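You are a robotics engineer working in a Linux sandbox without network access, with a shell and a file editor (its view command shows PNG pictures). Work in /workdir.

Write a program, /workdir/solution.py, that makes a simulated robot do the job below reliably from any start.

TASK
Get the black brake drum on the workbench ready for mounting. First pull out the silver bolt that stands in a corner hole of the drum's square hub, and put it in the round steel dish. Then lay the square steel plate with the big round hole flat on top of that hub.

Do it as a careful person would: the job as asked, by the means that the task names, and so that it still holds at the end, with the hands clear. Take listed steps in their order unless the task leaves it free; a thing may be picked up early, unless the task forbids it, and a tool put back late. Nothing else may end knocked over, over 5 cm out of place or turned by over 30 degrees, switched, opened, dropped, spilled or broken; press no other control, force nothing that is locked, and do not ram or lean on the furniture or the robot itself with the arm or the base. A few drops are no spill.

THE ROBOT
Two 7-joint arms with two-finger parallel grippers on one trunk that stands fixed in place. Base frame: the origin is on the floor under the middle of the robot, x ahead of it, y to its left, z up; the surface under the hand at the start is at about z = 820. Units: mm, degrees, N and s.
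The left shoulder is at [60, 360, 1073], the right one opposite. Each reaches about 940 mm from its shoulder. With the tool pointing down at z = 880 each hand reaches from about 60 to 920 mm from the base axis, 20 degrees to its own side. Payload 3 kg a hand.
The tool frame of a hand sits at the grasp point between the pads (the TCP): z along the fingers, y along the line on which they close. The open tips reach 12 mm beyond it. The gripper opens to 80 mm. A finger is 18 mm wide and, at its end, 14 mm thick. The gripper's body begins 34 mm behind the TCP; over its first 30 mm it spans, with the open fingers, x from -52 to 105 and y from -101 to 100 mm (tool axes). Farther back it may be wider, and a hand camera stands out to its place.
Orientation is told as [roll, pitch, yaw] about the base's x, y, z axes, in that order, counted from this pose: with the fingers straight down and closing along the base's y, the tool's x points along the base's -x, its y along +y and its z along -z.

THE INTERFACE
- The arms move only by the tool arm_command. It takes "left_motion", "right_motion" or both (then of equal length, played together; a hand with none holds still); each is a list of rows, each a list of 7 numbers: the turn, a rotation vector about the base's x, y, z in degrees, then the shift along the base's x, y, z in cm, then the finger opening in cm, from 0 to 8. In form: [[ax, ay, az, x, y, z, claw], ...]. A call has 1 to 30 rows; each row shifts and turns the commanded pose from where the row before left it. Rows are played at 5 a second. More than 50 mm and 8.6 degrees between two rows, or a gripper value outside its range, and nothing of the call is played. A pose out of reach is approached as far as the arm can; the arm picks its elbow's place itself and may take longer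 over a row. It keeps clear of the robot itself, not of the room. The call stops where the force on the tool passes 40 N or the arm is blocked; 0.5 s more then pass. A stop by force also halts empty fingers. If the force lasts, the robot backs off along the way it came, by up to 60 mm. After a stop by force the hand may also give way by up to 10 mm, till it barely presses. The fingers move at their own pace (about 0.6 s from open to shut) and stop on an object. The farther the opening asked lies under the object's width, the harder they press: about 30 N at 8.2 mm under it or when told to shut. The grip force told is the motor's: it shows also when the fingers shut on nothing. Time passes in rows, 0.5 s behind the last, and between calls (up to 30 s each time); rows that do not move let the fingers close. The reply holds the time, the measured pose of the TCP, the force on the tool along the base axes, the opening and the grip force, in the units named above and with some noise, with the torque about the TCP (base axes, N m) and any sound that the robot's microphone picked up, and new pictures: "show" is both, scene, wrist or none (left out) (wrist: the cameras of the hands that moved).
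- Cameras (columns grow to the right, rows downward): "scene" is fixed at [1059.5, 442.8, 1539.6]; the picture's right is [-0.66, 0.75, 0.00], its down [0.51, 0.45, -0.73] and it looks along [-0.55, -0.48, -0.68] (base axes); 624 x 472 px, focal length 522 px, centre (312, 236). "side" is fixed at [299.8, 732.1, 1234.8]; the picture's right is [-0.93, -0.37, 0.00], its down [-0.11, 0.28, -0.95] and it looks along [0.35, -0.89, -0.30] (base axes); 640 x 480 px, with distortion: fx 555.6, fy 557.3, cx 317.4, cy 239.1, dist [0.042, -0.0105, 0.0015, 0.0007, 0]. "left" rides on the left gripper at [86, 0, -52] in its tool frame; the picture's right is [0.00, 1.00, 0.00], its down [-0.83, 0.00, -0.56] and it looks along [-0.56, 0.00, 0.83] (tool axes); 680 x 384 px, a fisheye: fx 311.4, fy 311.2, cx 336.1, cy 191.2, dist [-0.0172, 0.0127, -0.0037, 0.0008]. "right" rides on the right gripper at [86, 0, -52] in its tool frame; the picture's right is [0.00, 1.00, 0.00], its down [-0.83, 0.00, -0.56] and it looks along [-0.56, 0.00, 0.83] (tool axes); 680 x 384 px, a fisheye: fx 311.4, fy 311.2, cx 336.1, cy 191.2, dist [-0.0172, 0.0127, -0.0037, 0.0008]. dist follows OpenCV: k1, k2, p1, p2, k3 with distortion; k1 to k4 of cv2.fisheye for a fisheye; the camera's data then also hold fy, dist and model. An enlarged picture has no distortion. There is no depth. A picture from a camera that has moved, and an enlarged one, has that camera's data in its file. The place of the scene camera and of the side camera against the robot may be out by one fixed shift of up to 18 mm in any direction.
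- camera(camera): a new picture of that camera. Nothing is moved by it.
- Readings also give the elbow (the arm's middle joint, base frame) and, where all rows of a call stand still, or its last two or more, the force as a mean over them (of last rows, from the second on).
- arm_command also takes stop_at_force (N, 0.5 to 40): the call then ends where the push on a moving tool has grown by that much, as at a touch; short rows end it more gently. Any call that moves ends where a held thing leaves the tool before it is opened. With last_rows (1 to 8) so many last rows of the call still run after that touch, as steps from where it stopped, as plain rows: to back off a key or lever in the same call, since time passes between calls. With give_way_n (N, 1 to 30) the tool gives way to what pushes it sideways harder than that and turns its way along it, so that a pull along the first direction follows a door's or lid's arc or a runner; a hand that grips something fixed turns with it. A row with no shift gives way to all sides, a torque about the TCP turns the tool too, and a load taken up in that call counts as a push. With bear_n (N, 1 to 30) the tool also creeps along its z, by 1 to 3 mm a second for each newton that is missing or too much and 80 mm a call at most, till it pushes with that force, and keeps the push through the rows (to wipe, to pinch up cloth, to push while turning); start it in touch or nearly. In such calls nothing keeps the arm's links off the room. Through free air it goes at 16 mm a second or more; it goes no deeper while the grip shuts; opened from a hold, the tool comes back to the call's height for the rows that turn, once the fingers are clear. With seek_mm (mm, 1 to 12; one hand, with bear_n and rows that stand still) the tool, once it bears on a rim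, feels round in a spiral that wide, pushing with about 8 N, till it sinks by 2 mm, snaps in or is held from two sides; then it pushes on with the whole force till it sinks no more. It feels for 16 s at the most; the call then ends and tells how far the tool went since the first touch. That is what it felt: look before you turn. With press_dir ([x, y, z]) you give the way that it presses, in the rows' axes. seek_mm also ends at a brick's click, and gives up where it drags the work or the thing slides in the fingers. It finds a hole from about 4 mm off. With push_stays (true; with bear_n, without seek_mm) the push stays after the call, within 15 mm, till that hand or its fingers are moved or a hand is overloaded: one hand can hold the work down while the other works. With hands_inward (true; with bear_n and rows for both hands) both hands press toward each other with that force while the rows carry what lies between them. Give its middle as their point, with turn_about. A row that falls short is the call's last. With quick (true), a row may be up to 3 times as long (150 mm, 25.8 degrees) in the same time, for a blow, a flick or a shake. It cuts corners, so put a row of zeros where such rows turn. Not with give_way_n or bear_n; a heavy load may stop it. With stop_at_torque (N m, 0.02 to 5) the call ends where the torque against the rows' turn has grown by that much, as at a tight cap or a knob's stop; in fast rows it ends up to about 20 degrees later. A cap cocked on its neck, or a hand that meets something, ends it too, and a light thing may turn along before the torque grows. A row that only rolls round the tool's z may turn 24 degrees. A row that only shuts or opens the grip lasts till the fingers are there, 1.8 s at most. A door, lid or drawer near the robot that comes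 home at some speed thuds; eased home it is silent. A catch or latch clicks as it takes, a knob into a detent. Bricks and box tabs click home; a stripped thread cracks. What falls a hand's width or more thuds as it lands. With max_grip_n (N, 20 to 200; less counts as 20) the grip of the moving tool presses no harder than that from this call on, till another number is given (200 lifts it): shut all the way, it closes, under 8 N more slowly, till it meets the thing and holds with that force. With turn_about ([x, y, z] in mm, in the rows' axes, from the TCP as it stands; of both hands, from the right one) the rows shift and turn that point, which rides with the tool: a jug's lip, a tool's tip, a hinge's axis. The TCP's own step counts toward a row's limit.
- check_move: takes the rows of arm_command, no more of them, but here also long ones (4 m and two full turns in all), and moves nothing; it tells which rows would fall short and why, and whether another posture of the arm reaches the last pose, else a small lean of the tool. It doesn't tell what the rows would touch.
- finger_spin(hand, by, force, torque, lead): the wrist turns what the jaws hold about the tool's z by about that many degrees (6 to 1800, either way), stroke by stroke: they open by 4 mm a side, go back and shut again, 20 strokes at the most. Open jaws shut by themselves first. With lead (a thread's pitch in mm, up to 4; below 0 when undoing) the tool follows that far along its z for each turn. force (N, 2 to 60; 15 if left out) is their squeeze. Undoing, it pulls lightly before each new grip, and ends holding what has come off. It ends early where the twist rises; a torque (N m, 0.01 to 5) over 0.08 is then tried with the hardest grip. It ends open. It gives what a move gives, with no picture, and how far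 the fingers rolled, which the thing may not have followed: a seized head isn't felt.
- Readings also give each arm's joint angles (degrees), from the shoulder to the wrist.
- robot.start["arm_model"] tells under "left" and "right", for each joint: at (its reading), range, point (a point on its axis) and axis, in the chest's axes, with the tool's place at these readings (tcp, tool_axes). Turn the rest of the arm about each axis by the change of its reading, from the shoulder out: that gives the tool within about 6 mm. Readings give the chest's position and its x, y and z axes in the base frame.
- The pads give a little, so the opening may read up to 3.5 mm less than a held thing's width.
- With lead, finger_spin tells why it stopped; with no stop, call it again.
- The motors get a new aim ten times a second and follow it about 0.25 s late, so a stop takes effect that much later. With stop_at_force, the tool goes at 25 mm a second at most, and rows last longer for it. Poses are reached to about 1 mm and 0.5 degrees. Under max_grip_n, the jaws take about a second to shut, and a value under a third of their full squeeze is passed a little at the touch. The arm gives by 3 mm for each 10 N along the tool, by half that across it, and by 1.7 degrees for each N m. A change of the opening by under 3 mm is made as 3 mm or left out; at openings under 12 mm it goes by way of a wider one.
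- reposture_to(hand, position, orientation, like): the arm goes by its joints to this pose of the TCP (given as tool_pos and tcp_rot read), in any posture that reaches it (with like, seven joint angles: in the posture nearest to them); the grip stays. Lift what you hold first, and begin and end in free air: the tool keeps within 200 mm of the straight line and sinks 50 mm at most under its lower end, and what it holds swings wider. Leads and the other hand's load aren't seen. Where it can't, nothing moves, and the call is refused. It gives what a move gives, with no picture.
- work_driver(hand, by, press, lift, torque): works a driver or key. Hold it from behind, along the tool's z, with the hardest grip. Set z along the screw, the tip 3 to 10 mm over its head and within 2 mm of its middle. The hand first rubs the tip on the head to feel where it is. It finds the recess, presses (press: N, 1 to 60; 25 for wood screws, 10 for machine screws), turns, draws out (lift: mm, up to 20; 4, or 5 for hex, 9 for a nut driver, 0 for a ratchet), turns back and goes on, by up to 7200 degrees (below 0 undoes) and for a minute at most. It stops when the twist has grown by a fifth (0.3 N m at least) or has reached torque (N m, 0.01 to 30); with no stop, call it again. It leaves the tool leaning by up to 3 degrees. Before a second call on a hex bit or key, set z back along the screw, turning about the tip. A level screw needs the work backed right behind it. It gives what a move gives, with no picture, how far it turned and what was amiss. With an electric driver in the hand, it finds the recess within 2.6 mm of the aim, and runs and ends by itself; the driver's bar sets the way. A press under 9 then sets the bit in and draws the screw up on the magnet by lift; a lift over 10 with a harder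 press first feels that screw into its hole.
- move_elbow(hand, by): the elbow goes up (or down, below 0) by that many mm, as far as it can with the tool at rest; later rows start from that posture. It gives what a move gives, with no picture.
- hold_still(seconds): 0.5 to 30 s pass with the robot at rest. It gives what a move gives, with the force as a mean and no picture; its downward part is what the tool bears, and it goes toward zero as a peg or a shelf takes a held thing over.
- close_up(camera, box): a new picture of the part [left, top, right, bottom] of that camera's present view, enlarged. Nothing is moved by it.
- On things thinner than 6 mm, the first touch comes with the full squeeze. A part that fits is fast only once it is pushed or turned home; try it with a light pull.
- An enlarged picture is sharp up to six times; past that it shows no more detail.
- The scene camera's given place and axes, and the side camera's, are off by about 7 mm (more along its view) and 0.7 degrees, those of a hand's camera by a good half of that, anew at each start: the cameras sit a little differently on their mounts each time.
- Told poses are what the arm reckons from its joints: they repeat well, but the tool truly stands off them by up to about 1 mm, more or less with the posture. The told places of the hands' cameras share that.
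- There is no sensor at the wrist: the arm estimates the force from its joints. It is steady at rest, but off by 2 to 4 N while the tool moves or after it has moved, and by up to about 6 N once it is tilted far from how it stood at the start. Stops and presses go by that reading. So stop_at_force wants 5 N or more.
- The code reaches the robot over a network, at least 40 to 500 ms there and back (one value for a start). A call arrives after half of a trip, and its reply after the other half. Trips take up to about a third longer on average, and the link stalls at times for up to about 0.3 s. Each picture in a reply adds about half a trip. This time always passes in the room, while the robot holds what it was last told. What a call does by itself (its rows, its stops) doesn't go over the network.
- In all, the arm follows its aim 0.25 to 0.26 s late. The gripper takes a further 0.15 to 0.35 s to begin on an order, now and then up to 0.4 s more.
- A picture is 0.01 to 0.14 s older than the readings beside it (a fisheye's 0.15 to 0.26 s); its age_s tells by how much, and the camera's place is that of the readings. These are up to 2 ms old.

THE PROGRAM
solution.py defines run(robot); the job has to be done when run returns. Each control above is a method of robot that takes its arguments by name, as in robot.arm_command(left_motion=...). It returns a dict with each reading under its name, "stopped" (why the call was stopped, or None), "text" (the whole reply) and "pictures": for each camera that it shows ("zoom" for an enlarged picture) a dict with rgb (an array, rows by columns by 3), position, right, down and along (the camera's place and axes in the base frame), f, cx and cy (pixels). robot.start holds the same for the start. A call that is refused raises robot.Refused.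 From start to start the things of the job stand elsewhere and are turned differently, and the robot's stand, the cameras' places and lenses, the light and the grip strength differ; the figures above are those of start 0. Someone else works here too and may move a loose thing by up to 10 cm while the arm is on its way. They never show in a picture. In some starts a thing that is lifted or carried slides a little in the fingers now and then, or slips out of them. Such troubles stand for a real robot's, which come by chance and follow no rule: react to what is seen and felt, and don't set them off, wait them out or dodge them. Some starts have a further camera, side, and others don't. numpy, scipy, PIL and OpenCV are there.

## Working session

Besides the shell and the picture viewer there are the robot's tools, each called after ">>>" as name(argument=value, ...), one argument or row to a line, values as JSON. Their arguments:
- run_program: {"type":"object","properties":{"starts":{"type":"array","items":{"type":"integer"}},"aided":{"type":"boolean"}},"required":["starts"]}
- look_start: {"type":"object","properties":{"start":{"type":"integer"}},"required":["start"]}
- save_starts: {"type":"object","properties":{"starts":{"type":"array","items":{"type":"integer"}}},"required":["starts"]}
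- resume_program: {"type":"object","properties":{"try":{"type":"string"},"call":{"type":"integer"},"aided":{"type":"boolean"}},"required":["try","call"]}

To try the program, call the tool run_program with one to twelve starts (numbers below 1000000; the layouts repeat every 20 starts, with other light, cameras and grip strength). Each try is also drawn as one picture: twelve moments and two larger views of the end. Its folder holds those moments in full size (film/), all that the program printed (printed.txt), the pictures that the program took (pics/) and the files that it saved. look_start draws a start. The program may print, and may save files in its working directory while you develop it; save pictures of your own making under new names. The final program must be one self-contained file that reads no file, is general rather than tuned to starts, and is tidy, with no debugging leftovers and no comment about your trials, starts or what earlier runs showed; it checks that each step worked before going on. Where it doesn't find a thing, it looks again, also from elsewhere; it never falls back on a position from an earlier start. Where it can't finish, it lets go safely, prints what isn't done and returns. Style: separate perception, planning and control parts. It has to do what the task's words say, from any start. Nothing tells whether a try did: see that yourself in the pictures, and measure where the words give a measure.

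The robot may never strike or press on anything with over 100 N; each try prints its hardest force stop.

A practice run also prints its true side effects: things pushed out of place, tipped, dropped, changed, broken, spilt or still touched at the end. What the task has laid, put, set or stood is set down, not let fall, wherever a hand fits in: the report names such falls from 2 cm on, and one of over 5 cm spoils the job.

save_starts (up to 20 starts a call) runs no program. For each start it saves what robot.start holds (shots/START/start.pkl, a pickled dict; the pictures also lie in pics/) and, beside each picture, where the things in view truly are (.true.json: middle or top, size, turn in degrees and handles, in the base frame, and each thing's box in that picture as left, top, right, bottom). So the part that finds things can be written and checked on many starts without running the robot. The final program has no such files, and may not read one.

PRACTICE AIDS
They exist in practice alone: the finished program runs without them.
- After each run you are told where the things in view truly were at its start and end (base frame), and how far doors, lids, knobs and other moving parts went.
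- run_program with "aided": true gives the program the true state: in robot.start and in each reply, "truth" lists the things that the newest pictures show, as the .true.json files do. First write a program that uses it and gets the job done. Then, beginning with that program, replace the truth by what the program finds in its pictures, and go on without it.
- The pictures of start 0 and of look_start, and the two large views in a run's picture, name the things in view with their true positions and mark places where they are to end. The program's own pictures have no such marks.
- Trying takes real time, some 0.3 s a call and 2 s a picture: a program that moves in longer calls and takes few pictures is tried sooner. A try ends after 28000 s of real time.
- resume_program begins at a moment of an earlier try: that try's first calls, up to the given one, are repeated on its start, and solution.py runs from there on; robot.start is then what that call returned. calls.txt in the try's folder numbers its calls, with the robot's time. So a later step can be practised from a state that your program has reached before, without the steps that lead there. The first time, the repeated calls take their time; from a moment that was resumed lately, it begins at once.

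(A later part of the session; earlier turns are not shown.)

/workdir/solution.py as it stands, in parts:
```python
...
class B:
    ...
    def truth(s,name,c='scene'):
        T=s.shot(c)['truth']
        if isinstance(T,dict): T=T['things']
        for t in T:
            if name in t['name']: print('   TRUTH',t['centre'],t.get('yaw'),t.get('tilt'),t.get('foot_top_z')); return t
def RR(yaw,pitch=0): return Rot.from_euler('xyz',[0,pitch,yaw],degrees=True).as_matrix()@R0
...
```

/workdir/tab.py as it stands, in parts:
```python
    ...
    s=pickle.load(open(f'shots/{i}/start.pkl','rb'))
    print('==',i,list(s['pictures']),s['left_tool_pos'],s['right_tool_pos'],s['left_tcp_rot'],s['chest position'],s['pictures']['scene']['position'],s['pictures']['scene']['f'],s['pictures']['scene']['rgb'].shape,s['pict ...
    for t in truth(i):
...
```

View /workdir/v/a.png

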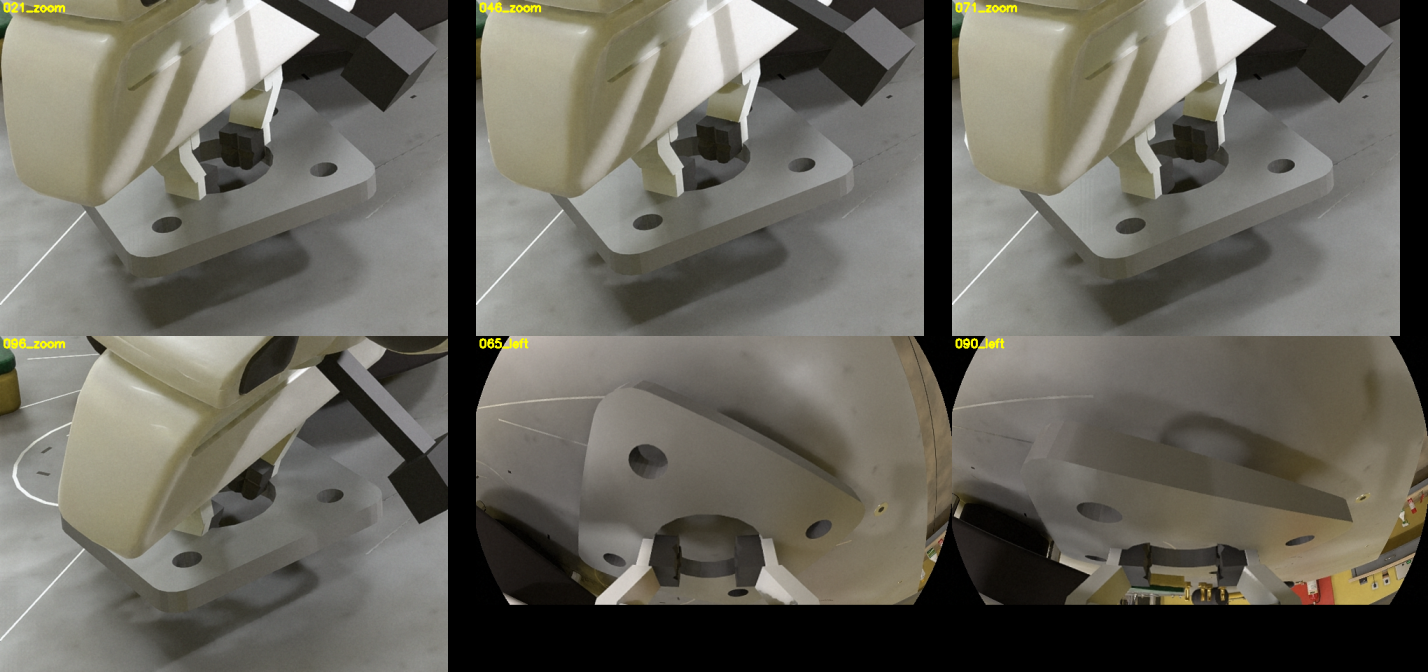

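```bash
mkdir -p /workdir/src; cd /workdir/src; cat > a_head.py <<'E'
"""Get the brake drum ready: move the silver bolt from its hub to the dish, then lay the plate on the hub.

The plate is wider than the jaws open, so it is carried by spreading both fingers inside its big hole.
Parts of this file: geometry, perception, planning, control, and the job that ties them together.
Lengths are in mm, angles in degrees and forces in N; places are in the base frame.
"""
import itertools
from dataclasses import dataclass, field, replace

import cv2
import numpy as np
from scipy import ndimage
from scipy.optimize import least_squares
from scipy.spatial.transform import Rotation

# ======================================================================================
# Geometry
# ======================================================================================

BENCH_Z = 820.0                     # as told; refined by touch

# Sizes of the parts. Heights count from the surface that a part stands on.
CORNER_HOLES = np.array([[32.0, 36.0], [-32.0, 36.0], [-32.0, -36.0], [32.0, -36.0]])
DRUM_RADIUS, DRUM_RIM, DRUM_FITTINGS = 124.5, 92.0, 120.0
HUB_HALF, HUB_TOP = (45.0, 49.0), 122.0
BOSS_RADIUS, BOSS_TOP = 22.0, 137.0
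BOLT_TOP, BOLT_LENGTH, BOLT_HEAD, SHANK_RADIUS, FLANGE_RADIUS = 140.0, 41.0, 9.0, 5.0, 10.5
PLATE_HALF, PLATE_THICK, PLATE_RADIUS, BORE_RADIUS = (52.0, 56.0), 10.0, 72.0, 23.5
DISH_RADIUS, DISH_RIM, DISH_FLOOR_RADIUS, DISH_FLOOR = 73.0, 42.0, 61.0, 14.0
CLUTTER_TOP = 55.0                  # small things that lie about on the bench

# The hand, in its tool frame.
TIP_LENGTH, FINGER_HALF_WIDTH, FINGER_THICK = 12.0, 9.0, 14.0
TOOL_DOWN = np.diag([-1.0, 1.0, -1.0])
UP = np.array([0.0, 0.0, 1.0])
SIDES = ("left", "right")


class Trouble(Exception):
    """A step did not work; the text says what was noticed."""


def turn(axis, degrees):
    return Rotation.from_euler(axis, degrees, degrees=True).as_matrix()


def heading(degrees):
    return np.array([np.cos(np.radians(degrees)), np.sin(np.radians(degrees)), 0.0])


def bearing(vector):
    return float(np.degrees(np.arctan2(vector[1], vector[0])))


def wrap(angle, period=360.0):
    return (angle + period / 2) % period - period / 2


def span(a, b):
    """Level distance between two points, or between rows of points."""
    return np.linalg.norm(np.asarray(a)[..., :2] - np.asarray(b)[..., :2], axis=-1)


@dataclass(frozen=True)
class Pose:
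    """A pose of the tool. It leans only about the line on which the fingers close, so the pads stay upright.

    The yaw is not wrapped, which keeps track of the wrist's winding. A positive tilt raises the camera.
    """
    pos: np.ndarray
    yaw: float
    tilt: float = 0.0

    @property
    def axes(self):
        return turn("yz", [self.tilt, self.yaw]) @ TOOL_DOWN

    @property
    def tip_drop(self):
        """How far the lowest corner of the finger tips lies under the TCP."""
        tilt = np.radians(self.tilt)
        return TIP_LENGTH * np.cos(tilt) + FINGER_HALF_WIDTH * abs(np.sin(tilt))

    def to_base(self, points):
        return self.pos + np.asarray(points) @ self.axes.T

    def shifted(self, shift):
        return replace(self, pos=self.pos + shift)

    def raised(self, height):
        return self.shifted(UP * height)

    def at_height(self, z):
        return self.raised(z - self.pos[2])

    def towards(self, other, share):
        return Pose(self.pos + (other.pos - self.pos) * share, self.yaw + (other.yaw - self.yaw) * share,
                    self.tilt + (other.tilt - self.tilt) * share)


@dataclass(frozen=True)
class Place:
    """Where a part is: the middle of its underside, its axes, and how well a picture bears that out (0 to 1)."""
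    pos: np.ndarray
    axes: np.ndarray = field(default_factory=lambda: np.eye(3))
    score: float = 0.0

    @property
    def yaw(self):
        return bearing(self.axes[:, 0])

    @property
    def lean(self):
        return float(np.degrees(np.arccos(np.clip(self.axes[2, 2], -1, 1))))

    def to_base(self, points):
        return self.pos + np.asarray(points) @ self.axes.T

    def above(self, height):
        return self.to_base(UP * height)

    def seen_from(self, frame):
        """This place in the frame of a tool pose or of another place."""
        return replace(self, pos=(self.pos - frame.pos) @ frame.axes, axes=frame.axes.T @ self.axes)

    def carried_by(self, frame):
        """The reverse of seen_from."""
        return replace(self, pos=frame.to_base(self.pos), axes=frame.axes @ self.axes)


E
cat > c_plan.py <<'E'
# ======================================================================================
# Planning
# ======================================================================================

def box_points(xs, ys, zs):
    return np.array(list(itertools.product(xs, ys, zs)), float)


HAND_POINTS = np.vstack([
    box_points((-34, 0, 34), np.linspace(-102, 102, 11), (-34, -72, -110)),     # body
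    box_points((-53,), (-22, 0, 22), (-34, -62, -90)),                          # box on its front
    box_points((64, 85, 106), (-20, 0, 20), (-34, -72)),                        # camera
])
WRIST_BACK, WRIST_OFFSET, LINK_RADIUS = 207.0, 88.0, 65.0
WRIST_REACH = (228.0, 706.0)        # nearest and farthest distance of the wrist from the shoulder
WINDING = {"left": (-198.0, 108.0), "right": (-108.0, 198.0)}   # yaw against the arm's own direction


def finger_points(opening):
    half = opening / 2
    return box_points((-FINGER_HALF_WIDTH, 0, FINGER_HALF_WIDTH),
                      (-half - FINGER_THICK, -half, half, half + FINGER_THICK), (TIP_LENGTH, 0, -16))


def post_gap(points, centre, radius, top):
    """Distance of points from an upright cylinder that stands on the bench; negative inside."""
    out, up = span(points, centre) - radius, points[:, 2] - top
    return np.where((out > 0) & (up > 0), np.hypot(out, up), np.maximum(out, up))


@dataclass
class World:
    """What is known of the bench and the things on it."""
    bench_z: float = BENCH_Z
    drum: Place = None
    dish: Place = None
    plate: Place = None
    clutter: np.ndarray = field(default_factory=lambda: np.zeros((0, 2)))

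    def gap(self, points):
        """Least distance of the points from the bench, the drum and the dish."""
        z = self.bench_z
        gaps = [points[:, 2] - z]
        if self.drum is not None:
            gaps += [post_gap(points, self.drum.pos, DRUM_RADIUS, z + DRUM_RIM + 8),
                     post_gap(points, self.drum.pos, DRUM_RADIUS - 8, z + DRUM_FITTINGS),
                     post_gap(points, self.drum.pos, np.hypot(*HUB_HALF) - 4, z + HUB_TOP),
                     post_gap(points, self.drum.pos, BOSS_RADIUS, z + BOSS_TOP)]
        if self.dish is not None:
            gaps.append(self.dish_gap(points))
        return float(np.min(gaps))

    def dish_gap(self, points):
        """The dish is hollow: a floor, and a wall that slopes out to the rim."""
        radius, height = span(points, self.dish.pos), points[:, 2] - self.bench_z
        wall = np.interp(height, (DISH_FLOOR, DISH_RIM), (DISH_FLOOR_RADIUS, DISH_RADIUS - 2))
        beside = np.maximum(wall - radius, radius - DISH_RADIUS - 2)
        over = height - DISH_RIM
        from_wall = np.where((beside > 0) & (over > 0), np.hypot(beside, over), np.maximum(beside, over))
        return np.where(radius < wall, np.minimum(from_wall, height - DISH_FLOOR), from_wall)

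    def clutter_risk(self, points):
        """How deep the points reach into the space that small things on the bench may take up."""
        low = points[points[:, 2] < self.bench_z + CLUTTER_TOP]
        if not len(low) or not len(self.clutter):
            return 0.0
        near = span(low[:, None], self.clutter[None]).min(axis=1)
        return float(np.max(np.clip(1 - near / 30, 0, 1) * (self.bench_z + CLUTTER_TOP - low[:, 2])))


class Reach:
    """A rough model of what one arm can do. It ranks poses; the robot's own check has the last word."""

    def __init__(self, side, start):
        self.side = side
        in_chest = np.array(start["arm_model"][side]["point"][0])
        self.shoulder = np.array(start["chest position"]) + in_chest @ np.array(start["chest axes"])

    def direction(self, point):
        return bearing(np.asarray(point)[:2] - self.shoulder[:2])

    def yaws(self, point, step):
        low, high = WINDING[self.side]
        return self.direction(point) + np.arange(np.ceil(low / step), np.floor(high / step) + 1) * step

    def wrist(self, pose):
        along = pose.axes[:, 2]
        top = pose.pos - WRIST_BACK * along
        out = top - self.shoulder
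        out = out - (out @ along) * along
        return top - WRIST_OFFSET * out / np.linalg.norm(out)

    def strain(self, *poses):
        """Zero for easy poses, growing near the arm's limits, and infinite past them."""
        worst = 0.0
        for pose in poses:
            distance = np.linalg.norm(self.wrist(pose) - self.shoulder)
            winding = pose.yaw - self.direction(pose.pos)
            spare = min(distance - WRIST_REACH[0], WRIST_REACH[1] - distance)
            spare_turn = min(winding - WINDING[self.side][0], WINDING[self.side][1] - winding)
            if spare < 0 or spare_turn < -1:
                return np.inf
            sideways = abs(pose.tilt * np.sin(np.radians(winding)))
            worst = max(worst, max(0, 1 - spare / 20) + max(0, 1 - spare_turn / 20) * 0.6 + sideways / 30)
        return worst

    def crowding(self, pose, world, least=6.0):
        """Zero where hand and forearm are well clear of everything, and infinite nearer than `least`."""
        hand = pose.to_base(HAND_POINTS)
        wrist = self.wrist(pose)
        forearm = wrist + np.linspace(0, 0.5, 6)[:, None] * (self.shoulder + 150 * UP - wrist)
        gap = min(world.gap(hand), world.gap(forearm) - LINK_RADIUS)
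        return np.inf if gap < least else 2 * max(0, 1 - gap / 22) + world.clutter_risk(hand) / 5

    def rest(self):
        """Where the hand waits, out of the way of the other arm and of the cameras."""
        out = 25.0 if self.side == "left" else -25.0
        return Pose(self.shoulder + 310 * heading(out) + 150 * UP, out)


def ranked(options):
    """The plans of (cost, plan) pairs, cheapest first, without the impossible ones."""
    return [plan for cost, plan in sorted(options, key=lambda option: option[0]) if np.isfinite(cost)]


def look_poses(reach, world, target, winding=0.0, height=110.0):
    """Poses that have the target in the middle of the hand camera's picture, with about the given winding."""
    options = []
    for off, tilt, back in itertools.product((0, -15, 15, -30, 30, -45, 45), (0, -12, -24, 15), (0, 40, 80, -30)):
        yaw = reach.direction(target) + winding + off
        slant = np.degrees(np.arctan2(back + 86 * np.cos(np.radians(tilt)) - 52 * np.sin(np.radians(tilt)),
                                      height + 52 + 86 * np.sin(np.radians(tilt))))
        off_centre = abs(slant + tilt - 30)
        pose = Pose(target + height * UP - back * heading(yaw), yaw, tilt)
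        while world.gap(pose.to_base(np.vstack([HAND_POINTS, finger_points(80)]))) < 35:
            pose = pose.raised(15)
        options.append((abs(off) / 30 + abs(tilt) / 30 + off_centre / 12 + slant / 30 + reach.strain(pose), pose))
    return ranked(options)


def bolt_grasps(reach, world, head):
    """Grasps of the bolt's head, whose top is at `head`. A lowered camera lets the bolt be laid down flatter later."""
    options = []
    for yaw, tilt in itertools.product(reach.yaws(head, 10), (-25, -20, -10, 0, 10, 20, 30)):
        pose = Pose(head, yaw, tilt)
        pose = pose.shifted(-(BOLT_HEAD / 2 + 0.5) * UP - (TIP_LENGTH - 5 + 0.07 * abs(tilt)) * pose.axes[:, 2])
        pose = pose.at_height(head[2] - BOLT_HEAD + 1.5 - 0.03 * abs(tilt) + pose.tip_drop)
        boss_gap = post_gap(pose.to_base(finger_points(BOLT_OPENING)), world.drum.pos, BOSS_RADIUS, np.inf).min()
        if boss_gap > 4:
            cost = reach.strain(pose, pose.raised(HOVER)) + reach.crowding(pose, world)
            options.append((cost + abs(tilt + 20) / 25 + max(0, 1 - boss_gap / 12), pose))
    return ranked(options)


def bolt_layings(reach, world, bolt, room):
    """Poses that lay the held bolt into the dish, as flat as can be and on a free part of its floor.

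    bolt: its place in the tool frame. room(points): their distance from whatever lies in the dish.
    """
    floor = world.dish.above(DISH_FLOOR)
    spots = floor + box_points(np.arange(-44, 45, 4), np.arange(-44, 45, 4), (0,))
    spots = spots[span(spots, floor) < 45]
    along, radii = np.array([-22, -12, 0, 10, 18]), np.array([4, 5, 6, FLANGE_RADIUS, 9])
    options = []
    for yaw, tilt in itertools.product(reach.yaws(floor, 15), (30, 20, 10, 0, -10)):
        hold = Pose(np.zeros(3), yaw, tilt)
        held = bolt.carried_by(hold)
        way = heading(bearing(held.axes[:, 2]))
        free = (room(spots[:, None] + along[:, None] * way) - radii).min(axis=1)
        drop = SHANK_RADIUS * np.sin(np.radians(held.lean)) if held.lean < 75 else FLANGE_RADIUS - 3
        for index in np.argsort(-free)[:6]:
            pose = hold.shifted(spots[index] - way * BOLT_LENGTH / 2 + drop * UP - held.pos)
            if world.dish_gap(pose.to_base(finger_points(BOLT_RELEASE))).min() > 2:
                cost = reach.strain(pose, pose.raised(HOVER)) + reach.crowding(pose, world)
                options.append((cost + abs(90 - held.lean) / 25 + max(0, 9 - free[index]) / 2, pose))
    return ranked(options)


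def spread_depth(tilt):
    """How deep the finger tips go into the plate's hole: little, so that the boss can enter it from below."""
    return min(6.0 + abs(tilt) / 7, PLATE_THICK - 1)


def plate_grasp(plate, yaw, tilt):
    """The pose that has the finger tips in the middle of the plate's hole."""
    pose = Pose(plate.above(PLATE_THICK), yaw, tilt)
    lean = np.radians(tilt)
    pose = pose.shifted(heading(yaw) * (TIP_LENGTH - 2) * np.sin(lean))
    return pose.raised(pose.tip_drop - spread_depth(tilt))


def pose_for_plate(held, pose, goal):
    """The pose, with the yaw and tilt of `pose`, that brings the middle of the held plate to `goal`."""
    return pose.shifted(goal - held.carried_by(pose).pos)


def plate_grasps(reach, world, plate, tilts):
    """(cost, pose) of every way in which one arm can take the plate."""
    for yaw, tilt in itertools.product(reach.yaws(plate.pos, 10), tilts):
        pose = plate_grasp(plate, yaw, tilt)
        cost = reach.strain(pose, pose.raised(HOVER))
        if np.isfinite(cost):
            cost += reach.crowding(pose, world) + abs(tilt) / 12
        if np.isfinite(cost):
            yield cost, pose


def hub_layings(reach, world, held, grasp):
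    """(cost, pose) of the ways to hold the plate over the boss with its corner holes over those of the hub."""
    twist = wrap(world.drum.yaw - held.carried_by(grasp).yaw, 180)
    for extra in (-360, -180, 0, 180, 360):
        pose = pose_for_plate(held, replace(grasp, yaw=grasp.yaw + twist + extra), world.drum.above(BOSS_TOP))
        yield reach.strain(pose, pose.raised(OVER_BOSS)) + abs(twist + extra) / 150, pose


def direct_transfers(reach, world, plate):
    """(cost, (grasp, laying)) of the ways in which one arm can bring the plate straight onto the hub."""
    for cost, grasp in plate_grasps(reach, world, plate, (0, -8, 8, -15, 15)):
        for more, laying in hub_layings(reach, world, plate.seen_from(grasp), grasp):
            if np.isfinite(more):
                yield cost + more, (grasp, laying)


def relay_transfers(reach, reaches, world, spots):
    """(cost, (grasp, laying)) of the ways to set the plate down on one of the (cost, point) spots, from where
    some arm can bring it straight onto the hub."""
    grasps = sorted(plate_grasps(reach, world, world.plate, (0, -10, 10, -18, 18, 24, 30, 35)), key=lambda g: g[0])[:8]
    handy = []
    for cost, spot in spots:
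        for other in reaches:
            easy = other.strain(Pose(spot + 30 * UP, other.direction(spot)))
            onto = min(other.strain(Pose(world.drum.above(BOSS_TOP + 40), other.direction(world.drum.pos), tilt))
                       + abs(tilt) / 10 for tilt in (0, -8, -15))
            handy.append((cost + 2 * easy + onto + span(spot, world.plate.pos) / 300, spot, other))
    for cost, spot, other in sorted(handy, key=lambda h: h[0])[:12]:
        if not np.isfinite(cost):
            break
        for first, grasp in grasps:
            held = world.plate.seen_from(grasp)
            for twist in np.arange(-90, 91, 30):
                laying = pose_for_plate(held, replace(grasp, yaw=grasp.yaw + twist), spot)
                more = reach.strain(laying, laying.raised(HOVER)) + reach.crowding(laying, world)
                if np.isfinite(more):
                    yield cost + first + more + abs(twist) / 100, (grasp, laying)


def route(world, start, goal, load=(), gap=25.0):
    """Waypoints from start to goal: straight if that is clear, else over the top, no higher than needed."""
    points = np.vstack([HAND_POINTS, finger_points(40), *load])

    def clear(a, b):
        steps = int(max(np.linalg.norm(b.pos - a.pos) / 20, abs(b.yaw - a.yaw) / 10)) + 2
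        return all(world.gap(a.towards(b, share).to_base(points)) >= gap for share in np.linspace(0, 1, steps))

    if clear(start, goal):
        return [goal]
    z = min(start.pos[2], goal.pos[2])
    while True:
        z += 10
        first, second = start.at_height(max(z, start.pos[2])), goal.at_height(max(z, goal.pos[2]))
        if clear(first, second):
            return [first, second, goal]


E
cat > d_ctl.py <<'E'
# ======================================================================================
# Control
# ======================================================================================

FAST, CARRY, SLOW, CREEP = 45.0, 26.0, 12.0, 2.0    # longest row, in mm
ROW_TURN, ROW_LIMIT = 8.0, 28
TOUCH_FORCE = 6.0


def row_between(a, b, opening):
    spin = Rotation.from_matrix(b.axes @ a.axes.T).as_rotvec(degrees=True)
    return [float(value) for value in (*spin, *(b.pos - a.pos) / 10, opening / 10)]


def rows_through(poses, opening):
    return [row_between(a, b, opening) for a, b in zip(poses, poses[1:])]


class Arm:
    """Moves one arm. Rows count from the commanded pose, so that pose is tracked here as `aim`."""

    def __init__(self, robot, side):
        self.robot, self.side = robot, side
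        self.reach = Reach(side, robot.start)
        self.reading = robot.start
        self.aim = Pose(np.zeros(3), 0.0)
        self.aim = self.pose
        self.opening = self.width

    @property
    def axes(self):
        return turn("xyz", self.reading[self.side + "_tcp_rot"]) @ TOOL_DOWN

    @property
    def pos(self):
        return np.array(self.reading[self.side + "_tool_pos"], float)

    def to_base(self, points):
        return self.pos + np.asarray(points) @ self.axes.T

    @property
    def pose(self):
        _, tilt, yaw = self.reading[self.side + "_tcp_rot"]
        return Pose(self.pos, self.aim.yaw + wrap(yaw - self.aim.yaw), tilt)

    @property
    def width(self):
        return float(self.reading[self.side + "_width"])

    @property
    def force(self):
        return np.array(self.reading[self.side + "_wrist_force"], float)

    def can_pass(self, waypoints):
        """Asks the robot whether the tool can go through the waypoints from where it is."""
        poses = [self.aim]
        for goal in waypoints:
            start = poses[-1]
            count = int(abs(goal.yaw - start.yaw) / 60) + 1
            poses += [start.towards(goal, (k + 1) / count) for k in range(count)]
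        try:
            reply = self.robot.check_move(**{self.side + "_motion": rows_through(poses, self.opening)})
        except self.robot.Refused:
            return False
        return "would fall short" not in reply["text"]

    def play(self, poses, **options):
        """Plays one call through the poses, and tells why it was stopped, if it was."""
        rows = rows_through([self.aim, *poses], self.opening)
        self.reading = self.robot.arm_command(**{self.side + "_motion": rows}, **options)
        stopped = self.reading["stopped"]
        if stopped:
            self.aim = min([self.aim, *poses], key=lambda pose: np.linalg.norm(pose.pos - self.pos)
                           + abs(wrap(pose.yaw - self.reading[self.side + "_tcp_rot"][2])))
            self.aim = self.pose
        else:
            self.aim = poses[-1]
        return stopped

    def move(self, waypoints, pace=FAST):
        """Goes through the waypoints, easing in and out of each leg."""
        for goal in waypoints:
            start = self.aim
            angle = np.hypot(goal.yaw - start.yaw, goal.tilt - start.tilt)
            length = 1.5 * max(np.linalg.norm(goal.pos - start.pos) / pace, angle / min(ROW_TURN, pace / 4))
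            calls = int(np.ceil(length / ROW_LIMIT)) if length > 0.05 else 0
            for call in range(calls):
                time = np.linspace(0, 1, int(np.ceil(length / calls)) + 1)[1:]
                stopped = self.play([start.towards(goal, (call + s) / calls) for s in time * time * (3 - 2 * time)])
                if stopped:
                    raise Trouble(f"the {self.side} arm was stopped ({stopped})")
            miss = np.linalg.norm(self.pos - goal.pos)
            if miss > 8:
                self.aim = self.pose
                raise Trouble(f"the {self.side} arm fell short by {miss:.0f} mm")

    def settle(self, goal, tolerance=0.7):
        """Goes to a pose nearby, and trims away what the arm misses it by."""
        self.move([goal], SLOW)
        for _ in range(3):
            miss = goal.pos - self.pos
            if np.linalg.norm(miss) < tolerance:
                break
            self.play([self.aim.shifted(0.7 * miss)])

    def feel_down(self, z, force=TOUCH_FORCE):
        """Lowers the tool gently until it touches something or the TCP is at height z; tells whether it touched."""
        while self.aim.pos[2] - z > 0.1:
            start = self.aim
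            goal = start.at_height(max(z, start.pos[2] - CREEP * ROW_LIMIT))
            count = int(np.ceil((start.pos[2] - goal.pos[2]) / CREEP))
            if self.play([start.towards(goal, (k + 1) / count) for k in range(count)], stop_at_force=force):
                return True
        return False

    def grip(self, opening):
        self.opening = opening
        self.play([self.aim])

    def pause(self, seconds=0.5):
        self.reading = self.robot.hold_still(seconds=seconds)


E
python3 - <<'E'
s=open('c_plan.py').read()
s=s.replace('''

def finger_points(''','''HOVER, OVER_BOSS = 55.0, 22.0        # heights from which a thing is approached
BOLT_OPENING, BOLT_RELEASE, SPREAD = 34.0, 26.0, 42.0


def finger_points(''',1)
open('c_plan.py','w').write(s)
E
cat > x_aided.py <<'E'
import pickle
class Aided:
    def __init__(s,robot):
        s.robot=robot; s.arms={k:Arm(robot,k) for k in SIDES}; s.world=World(); s.log=[]; s.T={}
        s.note(robot.start)
    def note(s,r):
        T=r['truth']; T=T['things'] if isinstance(T,dict) else T
        s.small=[t for t in T if t['name'] in('nut','washer')] or getattr(s,'small',[])
        for t in T:
            for key in ('drum','dish','plate','silver'):
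                if key in t['name']:
                    old=s.T.get(key)
                    if old and key in('drum','dish') and span(old['centre'],t['centre'])>3: print('MOVED',key,old['centre'],t['centre'])
                    s.T[key]=t
                    if key!='silver': setattr(s.world,key,Place(np.array([*t['centre'][:2],t['foot_top_z'][0]]),turn('z',t['yaw'])))
        return T
    def shot(s,cam,tag,box=None):
        r=s.robot.camera(camera=cam) if box is None else s.robot.close_up(camera=cam,box=box)
        T=s.note(r); a=s.arms.get(cam)
        s.log.append(dict(tag=tag,cam=cam,pic=list(r['pictures'].values())[0],truth=T,tool=(a.pos,a.axes,a.width) if a else None))
    def say(s,a,tag): print('%5.0f'%a.reading['time'],tag,a.side,a.pos,np.round([a.pose.yaw,a.pose.tilt]),'Fz',a.force[2],'w',a.width)
    def first(s,a,plans,path,n=12):
        for i,p in enumerate(plans[:n]):
            if a.can_pass(path(p)):
                if i: print('  plan rank',i)
                return p
        raise Trouble('no plan of %d'%len(plans))
    def take(s,side):
        o=s.arms['left' if side=='right' else 'right']
        o.move(route(s.world,o.aim,o.reach.rest())); return s.arms[side]
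    def look(s,a,target,tag,winding=0,pace=FAST,height=110):
        p=s.first(a,look_poses(a.reach,s.world,target,winding,height),lambda p:route(s.world,a.aim,p))
        a.move(route(s.world,a.aim,p),pace); s.shot(a.side,tag)
    def bolt(s):
        w=s.world
        side=min(SIDES,key=lambda k:max(span(s.arms[k].reach.shoulder,w.drum.pos)+30,span(s.arms[k].reach.shoulder,w.dish.pos)))
        a=s.take(side)
        for wd in (45,-45,0): s.look(a,w.drum.above(HUB_TOP),'hub',wd)
        a.grip(BOLT_OPENING)
        for k in range(3):
            head=np.array([*s.T['silver']['centre'][:2],960.])
            g=s.first(a,bolt_grasps(a.reach,w,head),lambda p:route(w,a.aim,p.raised(HOVER))+[p])
            a.move(route(w,a.aim,g.raised(HOVER))); s.shot(side,'hub_near')
            if span(head,s.T['silver']['centre'])<3: break
        a.move([g.raised(15)],SLOW); t=a.feel_down(g.pos[2]); a.settle(g); a.grip(0); s.say(a,'bolt grip %s'%t)
        held=Place(head-BOLT_LENGTH*UP).seen_from(a)
        a.move([g.raised(HOVER)],SLOW); s.shot(side,'bolt_held'); s.say(a,'lifted %s'%s.T['silver'])
        s.look(a,w.dish.above(DISH_FLOOR),'dish',0,CARRY,120)
        for k in range(3):
            d0=w.dish.pos
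            parts=np.array([t['centre'] for t in s.small])
            room=lambda P: np.minimum(span(P[...,None,:],parts).min(-1)-11,DISH_FLOOR_RADIUS-span(P,w.dish.pos))
            p=s.first(a,bolt_layings(a.reach,w,held,room),lambda p:route(w,a.aim,p.raised(HOVER),gap=15)+[p])
            a.move(route(w,a.aim,p.raised(HOVER),gap=15),CARRY); s.shot(side,'dish_near')
            if span(d0,w.dish.pos)<3: break
        a.move([p.raised(14)],SLOW); t=a.feel_down(p.pos[2]-3); s.say(a,'bolt down %s plan z %.1f lean %.0f'%(t,p.pos[2],held.carried_by(p).lean))
        s.shot(side,'bolt_down'); print('   before',s.T['silver'])
        a.grip(BOLT_RELEASE); a.move([p.raised(HOVER)],SLOW); s.look(a,w.dish.above(DISH_FLOOR),'dish_after',0,FAST,120); print('   after',s.T['silver'],'plan',held.carried_by(p).pos.round())
    def plate(s):
        w=s.world; reaches=[a.reach for a in s.arms.values()]
        for k in range(6):
            s.shot('scene','scene')
            opts=[(c,(r.side,'direct',p)) for r in reaches for c,p in direct_transfers(r,w,w.plate)]
            if not opts or min(o[0] for o in opts)>3.5:
                spots=[(0,w.plate.pos*(1-u-v)+w.dish.pos*u+w.drum.pos*v) for u in np.arange(0,1,.1) for v in np.arange(0,1-u,.1)]
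                spots=[p for p in spots if span(p[1],w.drum.pos)>240 and span(p[1],w.dish.pos)>190]
                opts+=[(c+3,(r.side,'relay',p)) for r in reaches for c,p in relay_transfers(r,reaches,w,spots)]
            print('best cost %.1f'%min(o[0] for o in opts))
            plans=ranked(opts); side=plans[0][0]; a=s.take(side); p0=w.plate.pos
            a.grip(80)
            for wd in (45,-45): s.look(a,w.plate.above(10),'plate',wd)
            if span(p0,w.plate.pos)>3: print('MOVED plate',p0,w.plate.pos); continue
            a.grip(0)
            def path(p):
                g,l=p[2]; return route(w,a.aim,g.raised(HOVER))+[g,g.raised(HOVER)]+route(w,g.raised(HOVER),l.raised(HOVER))+[l]
            _,kind,(g,l)=s.first(a,[p for p in plans if p[0]==side],path)
            a.move(route(w,a.aim,g.raised(HOVER))); s.shot(side,'plate_near')
            if span(p0,w.plate.pos)>3: print('MOVED plate late',p0,w.plate.pos); continue
            a.move([g.raised(14)],SLOW); t=a.feel_down(g.pos[2]-8); s.say(a,'%s touch %s tip %.1f'%(kind,t,a.pos[2]-g.tip_drop))
            g=g.at_height(a.pos[2]-0.6+PLATE_THICK-spread_depth(g.tilt)); a.settle(g); a.grip(SPREAD); s.shot(side,'plate_gripped')
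            held=w.plate.seen_from(a)
            load=[held.to_base(box_points((-52,0,52),(-56,0,56),(0,)))]
            a.move([g.raised(HOVER)],SLOW); s.shot(side,'plate_held'); s.say(a,'lifted %s'%[s.T['plate'][k] for k in('centre','yaw','tilt')])
            if kind=='direct':
                l=min(hub_layings(a.reach,w,held,g),key=lambda o:o[0]+abs(o[1].yaw-l.yaw))[1]
                a.move(route(w,a.aim,l.raised(OVER_BOSS),load,15),CARRY); s.shot(side,'over_hub'); s.say(a,'over %s %s'%([s.T['plate'][k] for k in('centre','yaw','tilt')],w.drum.pos))
                l=l.shifted([*(w.drum.pos-np.array(s.T['plate']['centre']))[:2],0]); a.settle(l.raised(6))
                t=a.feel_down(l.pos[2]-10,8); s.say(a,'down %s tip %.1f'%(t,a.pos[2]-l.tip_drop))
            else:
                a.move(route(w,a.aim,l.raised(HOVER),load),CARRY); a.move([l.raised(10)],SLOW); t=a.feel_down(l.pos[2]-5); s.say(a,'down %s'%t)
            a.grip(0); a.move([l.raised(HOVER)],SLOW); a.grip(80)
            s.look(a,w.drum.above(HUB_TOP) if kind=='direct' else l.pos,'plate_after'); print('   after',[s.T['plate'][k] for k in('centre','yaw','tilt','foot_top_z')],w.drum.pos,w.drum.yaw)
            if kind=='direct': return
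def run(robot):
    s=Aided(robot)
    try:
        for f in (s.bolt,s.plate):
            try: f()
            except Trouble as e:
                print('TROUBLE',f.__name__,e)
                for a in s.arms.values(): s.say(a,'at')
                a.pause(2); s.shot('scene','trouble'); print(s.T['silver'],s.T['plate'])
                for a in s.arms.values(): s.shot(a.side,'trouble'); a.move([a.aim.raised(60)]); a.move(route(s.world,a.aim,a.reach.rest()))
                s.shot('scene','trouble2')
    finally: pickle.dump(s.log,open('log.pkl','wb'))
    print('.\n'*900)
E
cat a_head.py c_plan.py d_ctl.py x_aided.py > ../solution.py
```

```text
(no output)
```

>>> run_program(
  starts=[0,8],
  aided=true,
)

```text
start 0: the program ran to its end; ended at 102 s after 69 calls; force stops 0; side effects: none; picture: runs/006_start0/film.png
truly, at the start (base frame, mm): silver flange bolt middle [743.0, 17.0, 939.0], turned -135.0 degrees; steel parts dish middle [587.0, -180.0, 841.0], turned -91.0 degrees; steel setting plate middle [706.0, 215.0, 825.0], turned -34.0 degrees; right brake drum middle [792.0, 14.0, 888.0], turned -135.0 degrees; nut middle [560.0, -197.0, 838.0], turned -56.0 degrees; washer middle [610.0, -212.0, 835.0], turned -96.0 degrees; nut middle [599.0, -181.0, 838.0], turned -26.0 degrees; nut middle [570.0, -153.0, 838.0], turned -86.0 degrees; washer middle [618.0, -155.0, 835.0], turned -96.0 degrees; crumpled paper ball middle [742.0, -391.0, 846.0], turned -135.0 degrees
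truly, at the end (base frame, mm): silver flange bolt middle [562.0, -174.0, 842.0], turned 66.0 degrees; steel parts dish middle [587.0, -180.0, 841.0], turned -91.0 degrees; steel setting plate middle [792.0, 15.0, 947.0], turned 44.0 degrees; right brake drum middle [792.0, 14.0, 888.0], turned -135.0 degrees; sponge middle [948.0, 156.0, 836.0]; washer middle [618.0, -155.0, 835.0], turned -96.0 degrees; nut middle [570.0, -153.0, 838.0], turned -86.0 degrees; nut middle [599.0, -181.0, 838.0], turned -26.0 degrees; washer middle [610.0, -212.0, 835.0], turned -96.0 degrees; nut middle [560.0, -197.0, 838.0], turned -56.0 degrees; yellow flange bolt middle [1080.0, 214.0, 840.0], turned -24.0 degrees
.0, 'tilt': 44, 'foot_top_z': [827.0, 876.0]}
   after {'name': 'silver flange bolt', 'centre': [562.0, -174.0, 842.0], 'size': [21.0, 21.0, 41.0], 'yaw': 66.0, 'tilt': 79, 'foot_top_z': [824.0, 861.0]} plan [ 579. -178.  838.]
best cost 2.3
   75 direct touch True tip 820.5 left [706.  216.3 833.6] [-102.   -8.] Fz 0.9 w 0.0
   84 lifted [[706.0, 214.0, 878.0], -32.0, 0] left [706.1 216.  887.7] [-103.   -8.] Fz -7.7 w 23.6
   90 over [[791.0, 13.0, 981.0], 45.0, 0] [792.  14. 820.] left [790.9  14.1 991.9] [-26.  -8.] Fz -5.9 w 23.6
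   96 down True tip 957.7 left [791.6  15.5 970.8] [-26.  -8.] Fz 1.3 w 23.6
   after [[792.0, 15.0, 947.0], 44.0, 0, [942.0, 952.0]] [792.  14. 820.] -135.0
.
.
.
.
.
.
.
.
.
.
.
.
.
.
.
.
.
.
.
.
.
.
.
.
.
.
.
.
.
.
.
.
.
.
.
.
.
.
.
.
.
.
.
.
.
.
.
.
.
.
.
.
.
.
.
.
.
.
.
.
.
.
.
.
.
.
.
.
.
.
.
.
.
.
.
.
.
.
.
.
.
.
.
.
.
.
.
.
.
.
.
.
.
.
.
.
.
.
.
.
.
.
.
.
.
.
.
.
.
.
.
.
.
.
.
.
.
.
.
.
.
.
.
.
.
.
.
.
.
.
.
.
.
.
.
.
.
.
.
.
.
.
.
.
.
.
.
.
.
.
.
.
.
.
.
.
.
.
.
.
.
.
.
.
.
.
.
.
.
.
.
.
.
.
.
.
.
.
.
.
.
.
.
.
.
.
.
.
.
.
.
.
.
.
.
.
.
.
.
.
.
.
.
.
.
.
.
.
.
.
.
.
.
.
.
.
.
.
.
.
.
.
.
.
.
.
.
.
.
.
.
.
.
.
.
.
.
.
.
.
.
.
.
.
.
.
.
.
.
.
.
.
.
.
.
.
.
.
.
.
.
.
.
.
.
.
.
.
.
.
.
.
.
.
.
.
.
.
.
.
.
.
.
.
.
.
.
.
.
.
.
.
.
.
.
.
.
.
.
.
.
.
.
.
.
.
.
.
.
.
.
.
.
.
.
.
.
.
.
.
.
.
.
.
.
.
.
.
.
.
.
.
.
.
.
.
.
.
.
.
.
.
.
.
.
.
.
.
.
.
.
.
.
.
.
.
.
.
.
.
.
.
.
.
.
.
.
.
.
.
.
.
.
.
.
.
.
.
.
.
.
.
.
.
.
.
.
.
.
.
.
.
.
.
.
.
.
.
.
.
.
.
.
.
.
.
.
.
.
.
.
.
.
.
.
.
.
.
.
.
.
.
.
.
.
.
.
.
.
.
.
.
.
.
.
.
.
.
.
.
.
.
.
.
.
.
.
.
.
.
.
.
.
.
.
.
.
.
.
.
.
.
.
.
.
.
.
.
.
.
.
.
.
.
.
.
.
.
.
.
.
.
.
.
.
.
.
.
.
.
.
.
.
.
.
.
.
.
.
.
.
.
.
.
.
.
.
.
.
.
.
.
.
.
.
.
.
.
.
.
.
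.
.
.
.
.
.
.
.
.
.
.
.
.
.
.
.
.
.
.
.
.
.
.
.
.
.
.
.
.
.
.
.
.
.
.
.
.
.
.
.
.
.
.
.
.
.
.
.
.
.
.
.
.
.
.
.
.
.
.
.
.
.
.
.
.
.
.
.
.
.
.
.
.
.
.
.
.
.
.
.
.
.
.
.
.
.
.
.
.
.
.
.
.
.
.
.
.
.
.
.
.
.
.
.
.
.
.
.
.
.
.
.
.
.
.
.
.
.
.
.
.
.
.
.
.
.
.
.
.
.
.
.
.
.
.
.
.
.
.
.
.
.
.
.
.
.
.
.
.
.
.
.
.
.
.
.
.
.
.
.
.
.
.
.
.
.
.
.
.
.
.
.
.
.
.
.
.
.
.
.
.
.
.
.
.
.
.
.
.
.
.
.
.
.
.
.
.
.
.
.
.
.
.
.
.
.
.
.
.
.
.
.
.
.
.
.
.
.
.
.
.
.
.
.
.
.
.
.
.
.
.
.
.
.
.
.
.
.
.
.
.
.
.
.
.
.
.
.
.
.
.
.
.
.
.
.
.
.
.
.
.
.
.
.
.
.
.
.
.
.
.
.
.
.
.
.
.
.
.
.
.
.
.
.
.
.
.
.
.
.
.
.
.
.
.
.
.
.
.
.
.
.
.
.
.
.
.
.
.
.
.
.
.
.
.
.
.
.
.
.
.
.
.
.
.
.
.
.
.
.
.
.
.
.
.
.
.
.
.
.
.
.
.
.
.
.
.
.
.
.
.
.
.
.
.
.
.
.
.
.
.
.
.
.
.
.
.
.
.
.
.
.
.
.
.
.
.
.
.

start 8: the program crashed; ended at 0 s after 1 calls; force stops 0; side effects: none; picture: runs/006_start8/film.png
truly, at the start (base frame, mm): silver flange bolt middle [794.0, -101.0, 939.0], turned -46.0 degrees; steel parts dish middle [482.0, -92.0, 841.0], turned 175.0 degrees; steel setting plate middle [928.0, 474.0, 825.0], turned -143.0 degrees; right brake drum middle [798.0, -52.0, 888.0], turned -45.0 degrees; washer middle [505.0, -124.0, 835.0], turned 170.0 degrees; nut middle [510.0, -76.0, 838.0], turned -180.0 degrees; nut middle [480.0, -104.0, 838.0], turned -120.0 degrees; washer middle [448.0, -112.0, 835.0], turned 170.0 degrees; nut middle [467.0, -64.0, 838.0], turned -150.0 degrees; crumpled paper ball middle [706.0, -426.0, 846.0], turned -135.0 degrees
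truly, at the end (base frame, mm): silver flange bolt middle [794.0, -101.0, 939.0], turned -46.0 degrees; steel parts dish middle [482.0, -92.0, 841.0], turned 175.0 degrees; steel setting plate middle [928.0, 474.0, 825.0], turned -143.0 degrees; right brake drum middle [798.0, -52.0, 888.0], turned -45.0 degrees; washer middle [505.0, -124.0, 835.0], turned 170.0 degrees; nut middle [510.0, -76.0, 838.0], turned -180.0 degrees; nut middle [480.0, -104.0, 838.0], turned -120.0 degrees; washer middle [448.0, -112.0, 835.0], turned 170.0 degrees; nut middle [467.0, -64.0, 838.0], turned -150.0 degrees
Traceback (most recent call last):
  File "solution.py", line 617, in run
    try: f()
         ~^^
  File "solution.py", line 556, in bolt
    a=s.take(side)
  File "solution.py", line 549, in take
    o.move(route(s.world,o.aim,o.reach.rest())); return s.arms[side]
    ~~~~~~^^^^^^^^^^^^^^^^^^^^^^^^^^^^^^^^^^^^^
  File "solution.py", line 485, in move
    stopped = self.play([start.towards(goal, (call + s) / calls) for s in time * time * (3 - 2 * time)])
  File "solution.py", line 466, in play
    self.reading = self.robot.arm_command(**{self.side + "_motion": rows}, **options)
                   ~~~~~~~~~~~~~~~~~~~~~~^^^^^^^^^^^^^^^^^^^^^^^^^^^^^^^^^^^^^^^^^^^^
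Refused: 8.01 is not a number from 0 to 8
```

```bash
cd /workdir/src; sed -i 's/self.opening = self.width/self.opening = float(np.clip(round(self.width), 0, 80))/' d_ctl.py; python3 - <<'E'
s=open('x_aided.py').read()
s=s.replace("    print('.\\n'*900)\n","")
s=s.replace("import pickle\n","import pickle,builtins\n_f=open('dbg.txt','w')\ndef print(*a): builtins.print(*a,file=_f,flush=True)\ndef brief(t): return [t.get(k) for k in('centre','yaw','tilt')]\n",1)
s=s.replace("'lifted %s'%s.T['silver'])","'lifted %s'%brief(s.T['silver']))").replace("print('   before',s.T['silver'])","print('   before',brief(s.T['silver']))").replace("print('   after',s.T['silver'],","print('   after',brief(s.T['silver']),").replace("print(s.T['silver'],s.T['plate'])","print(brief(s.T['silver']),brief(s.T['plate']))")
open('x_aided.py','w').write(s)
E
cat a_head.py c_plan.py d_ctl.py x_aided.py > ../solution.py
```

```text
(no output)
```

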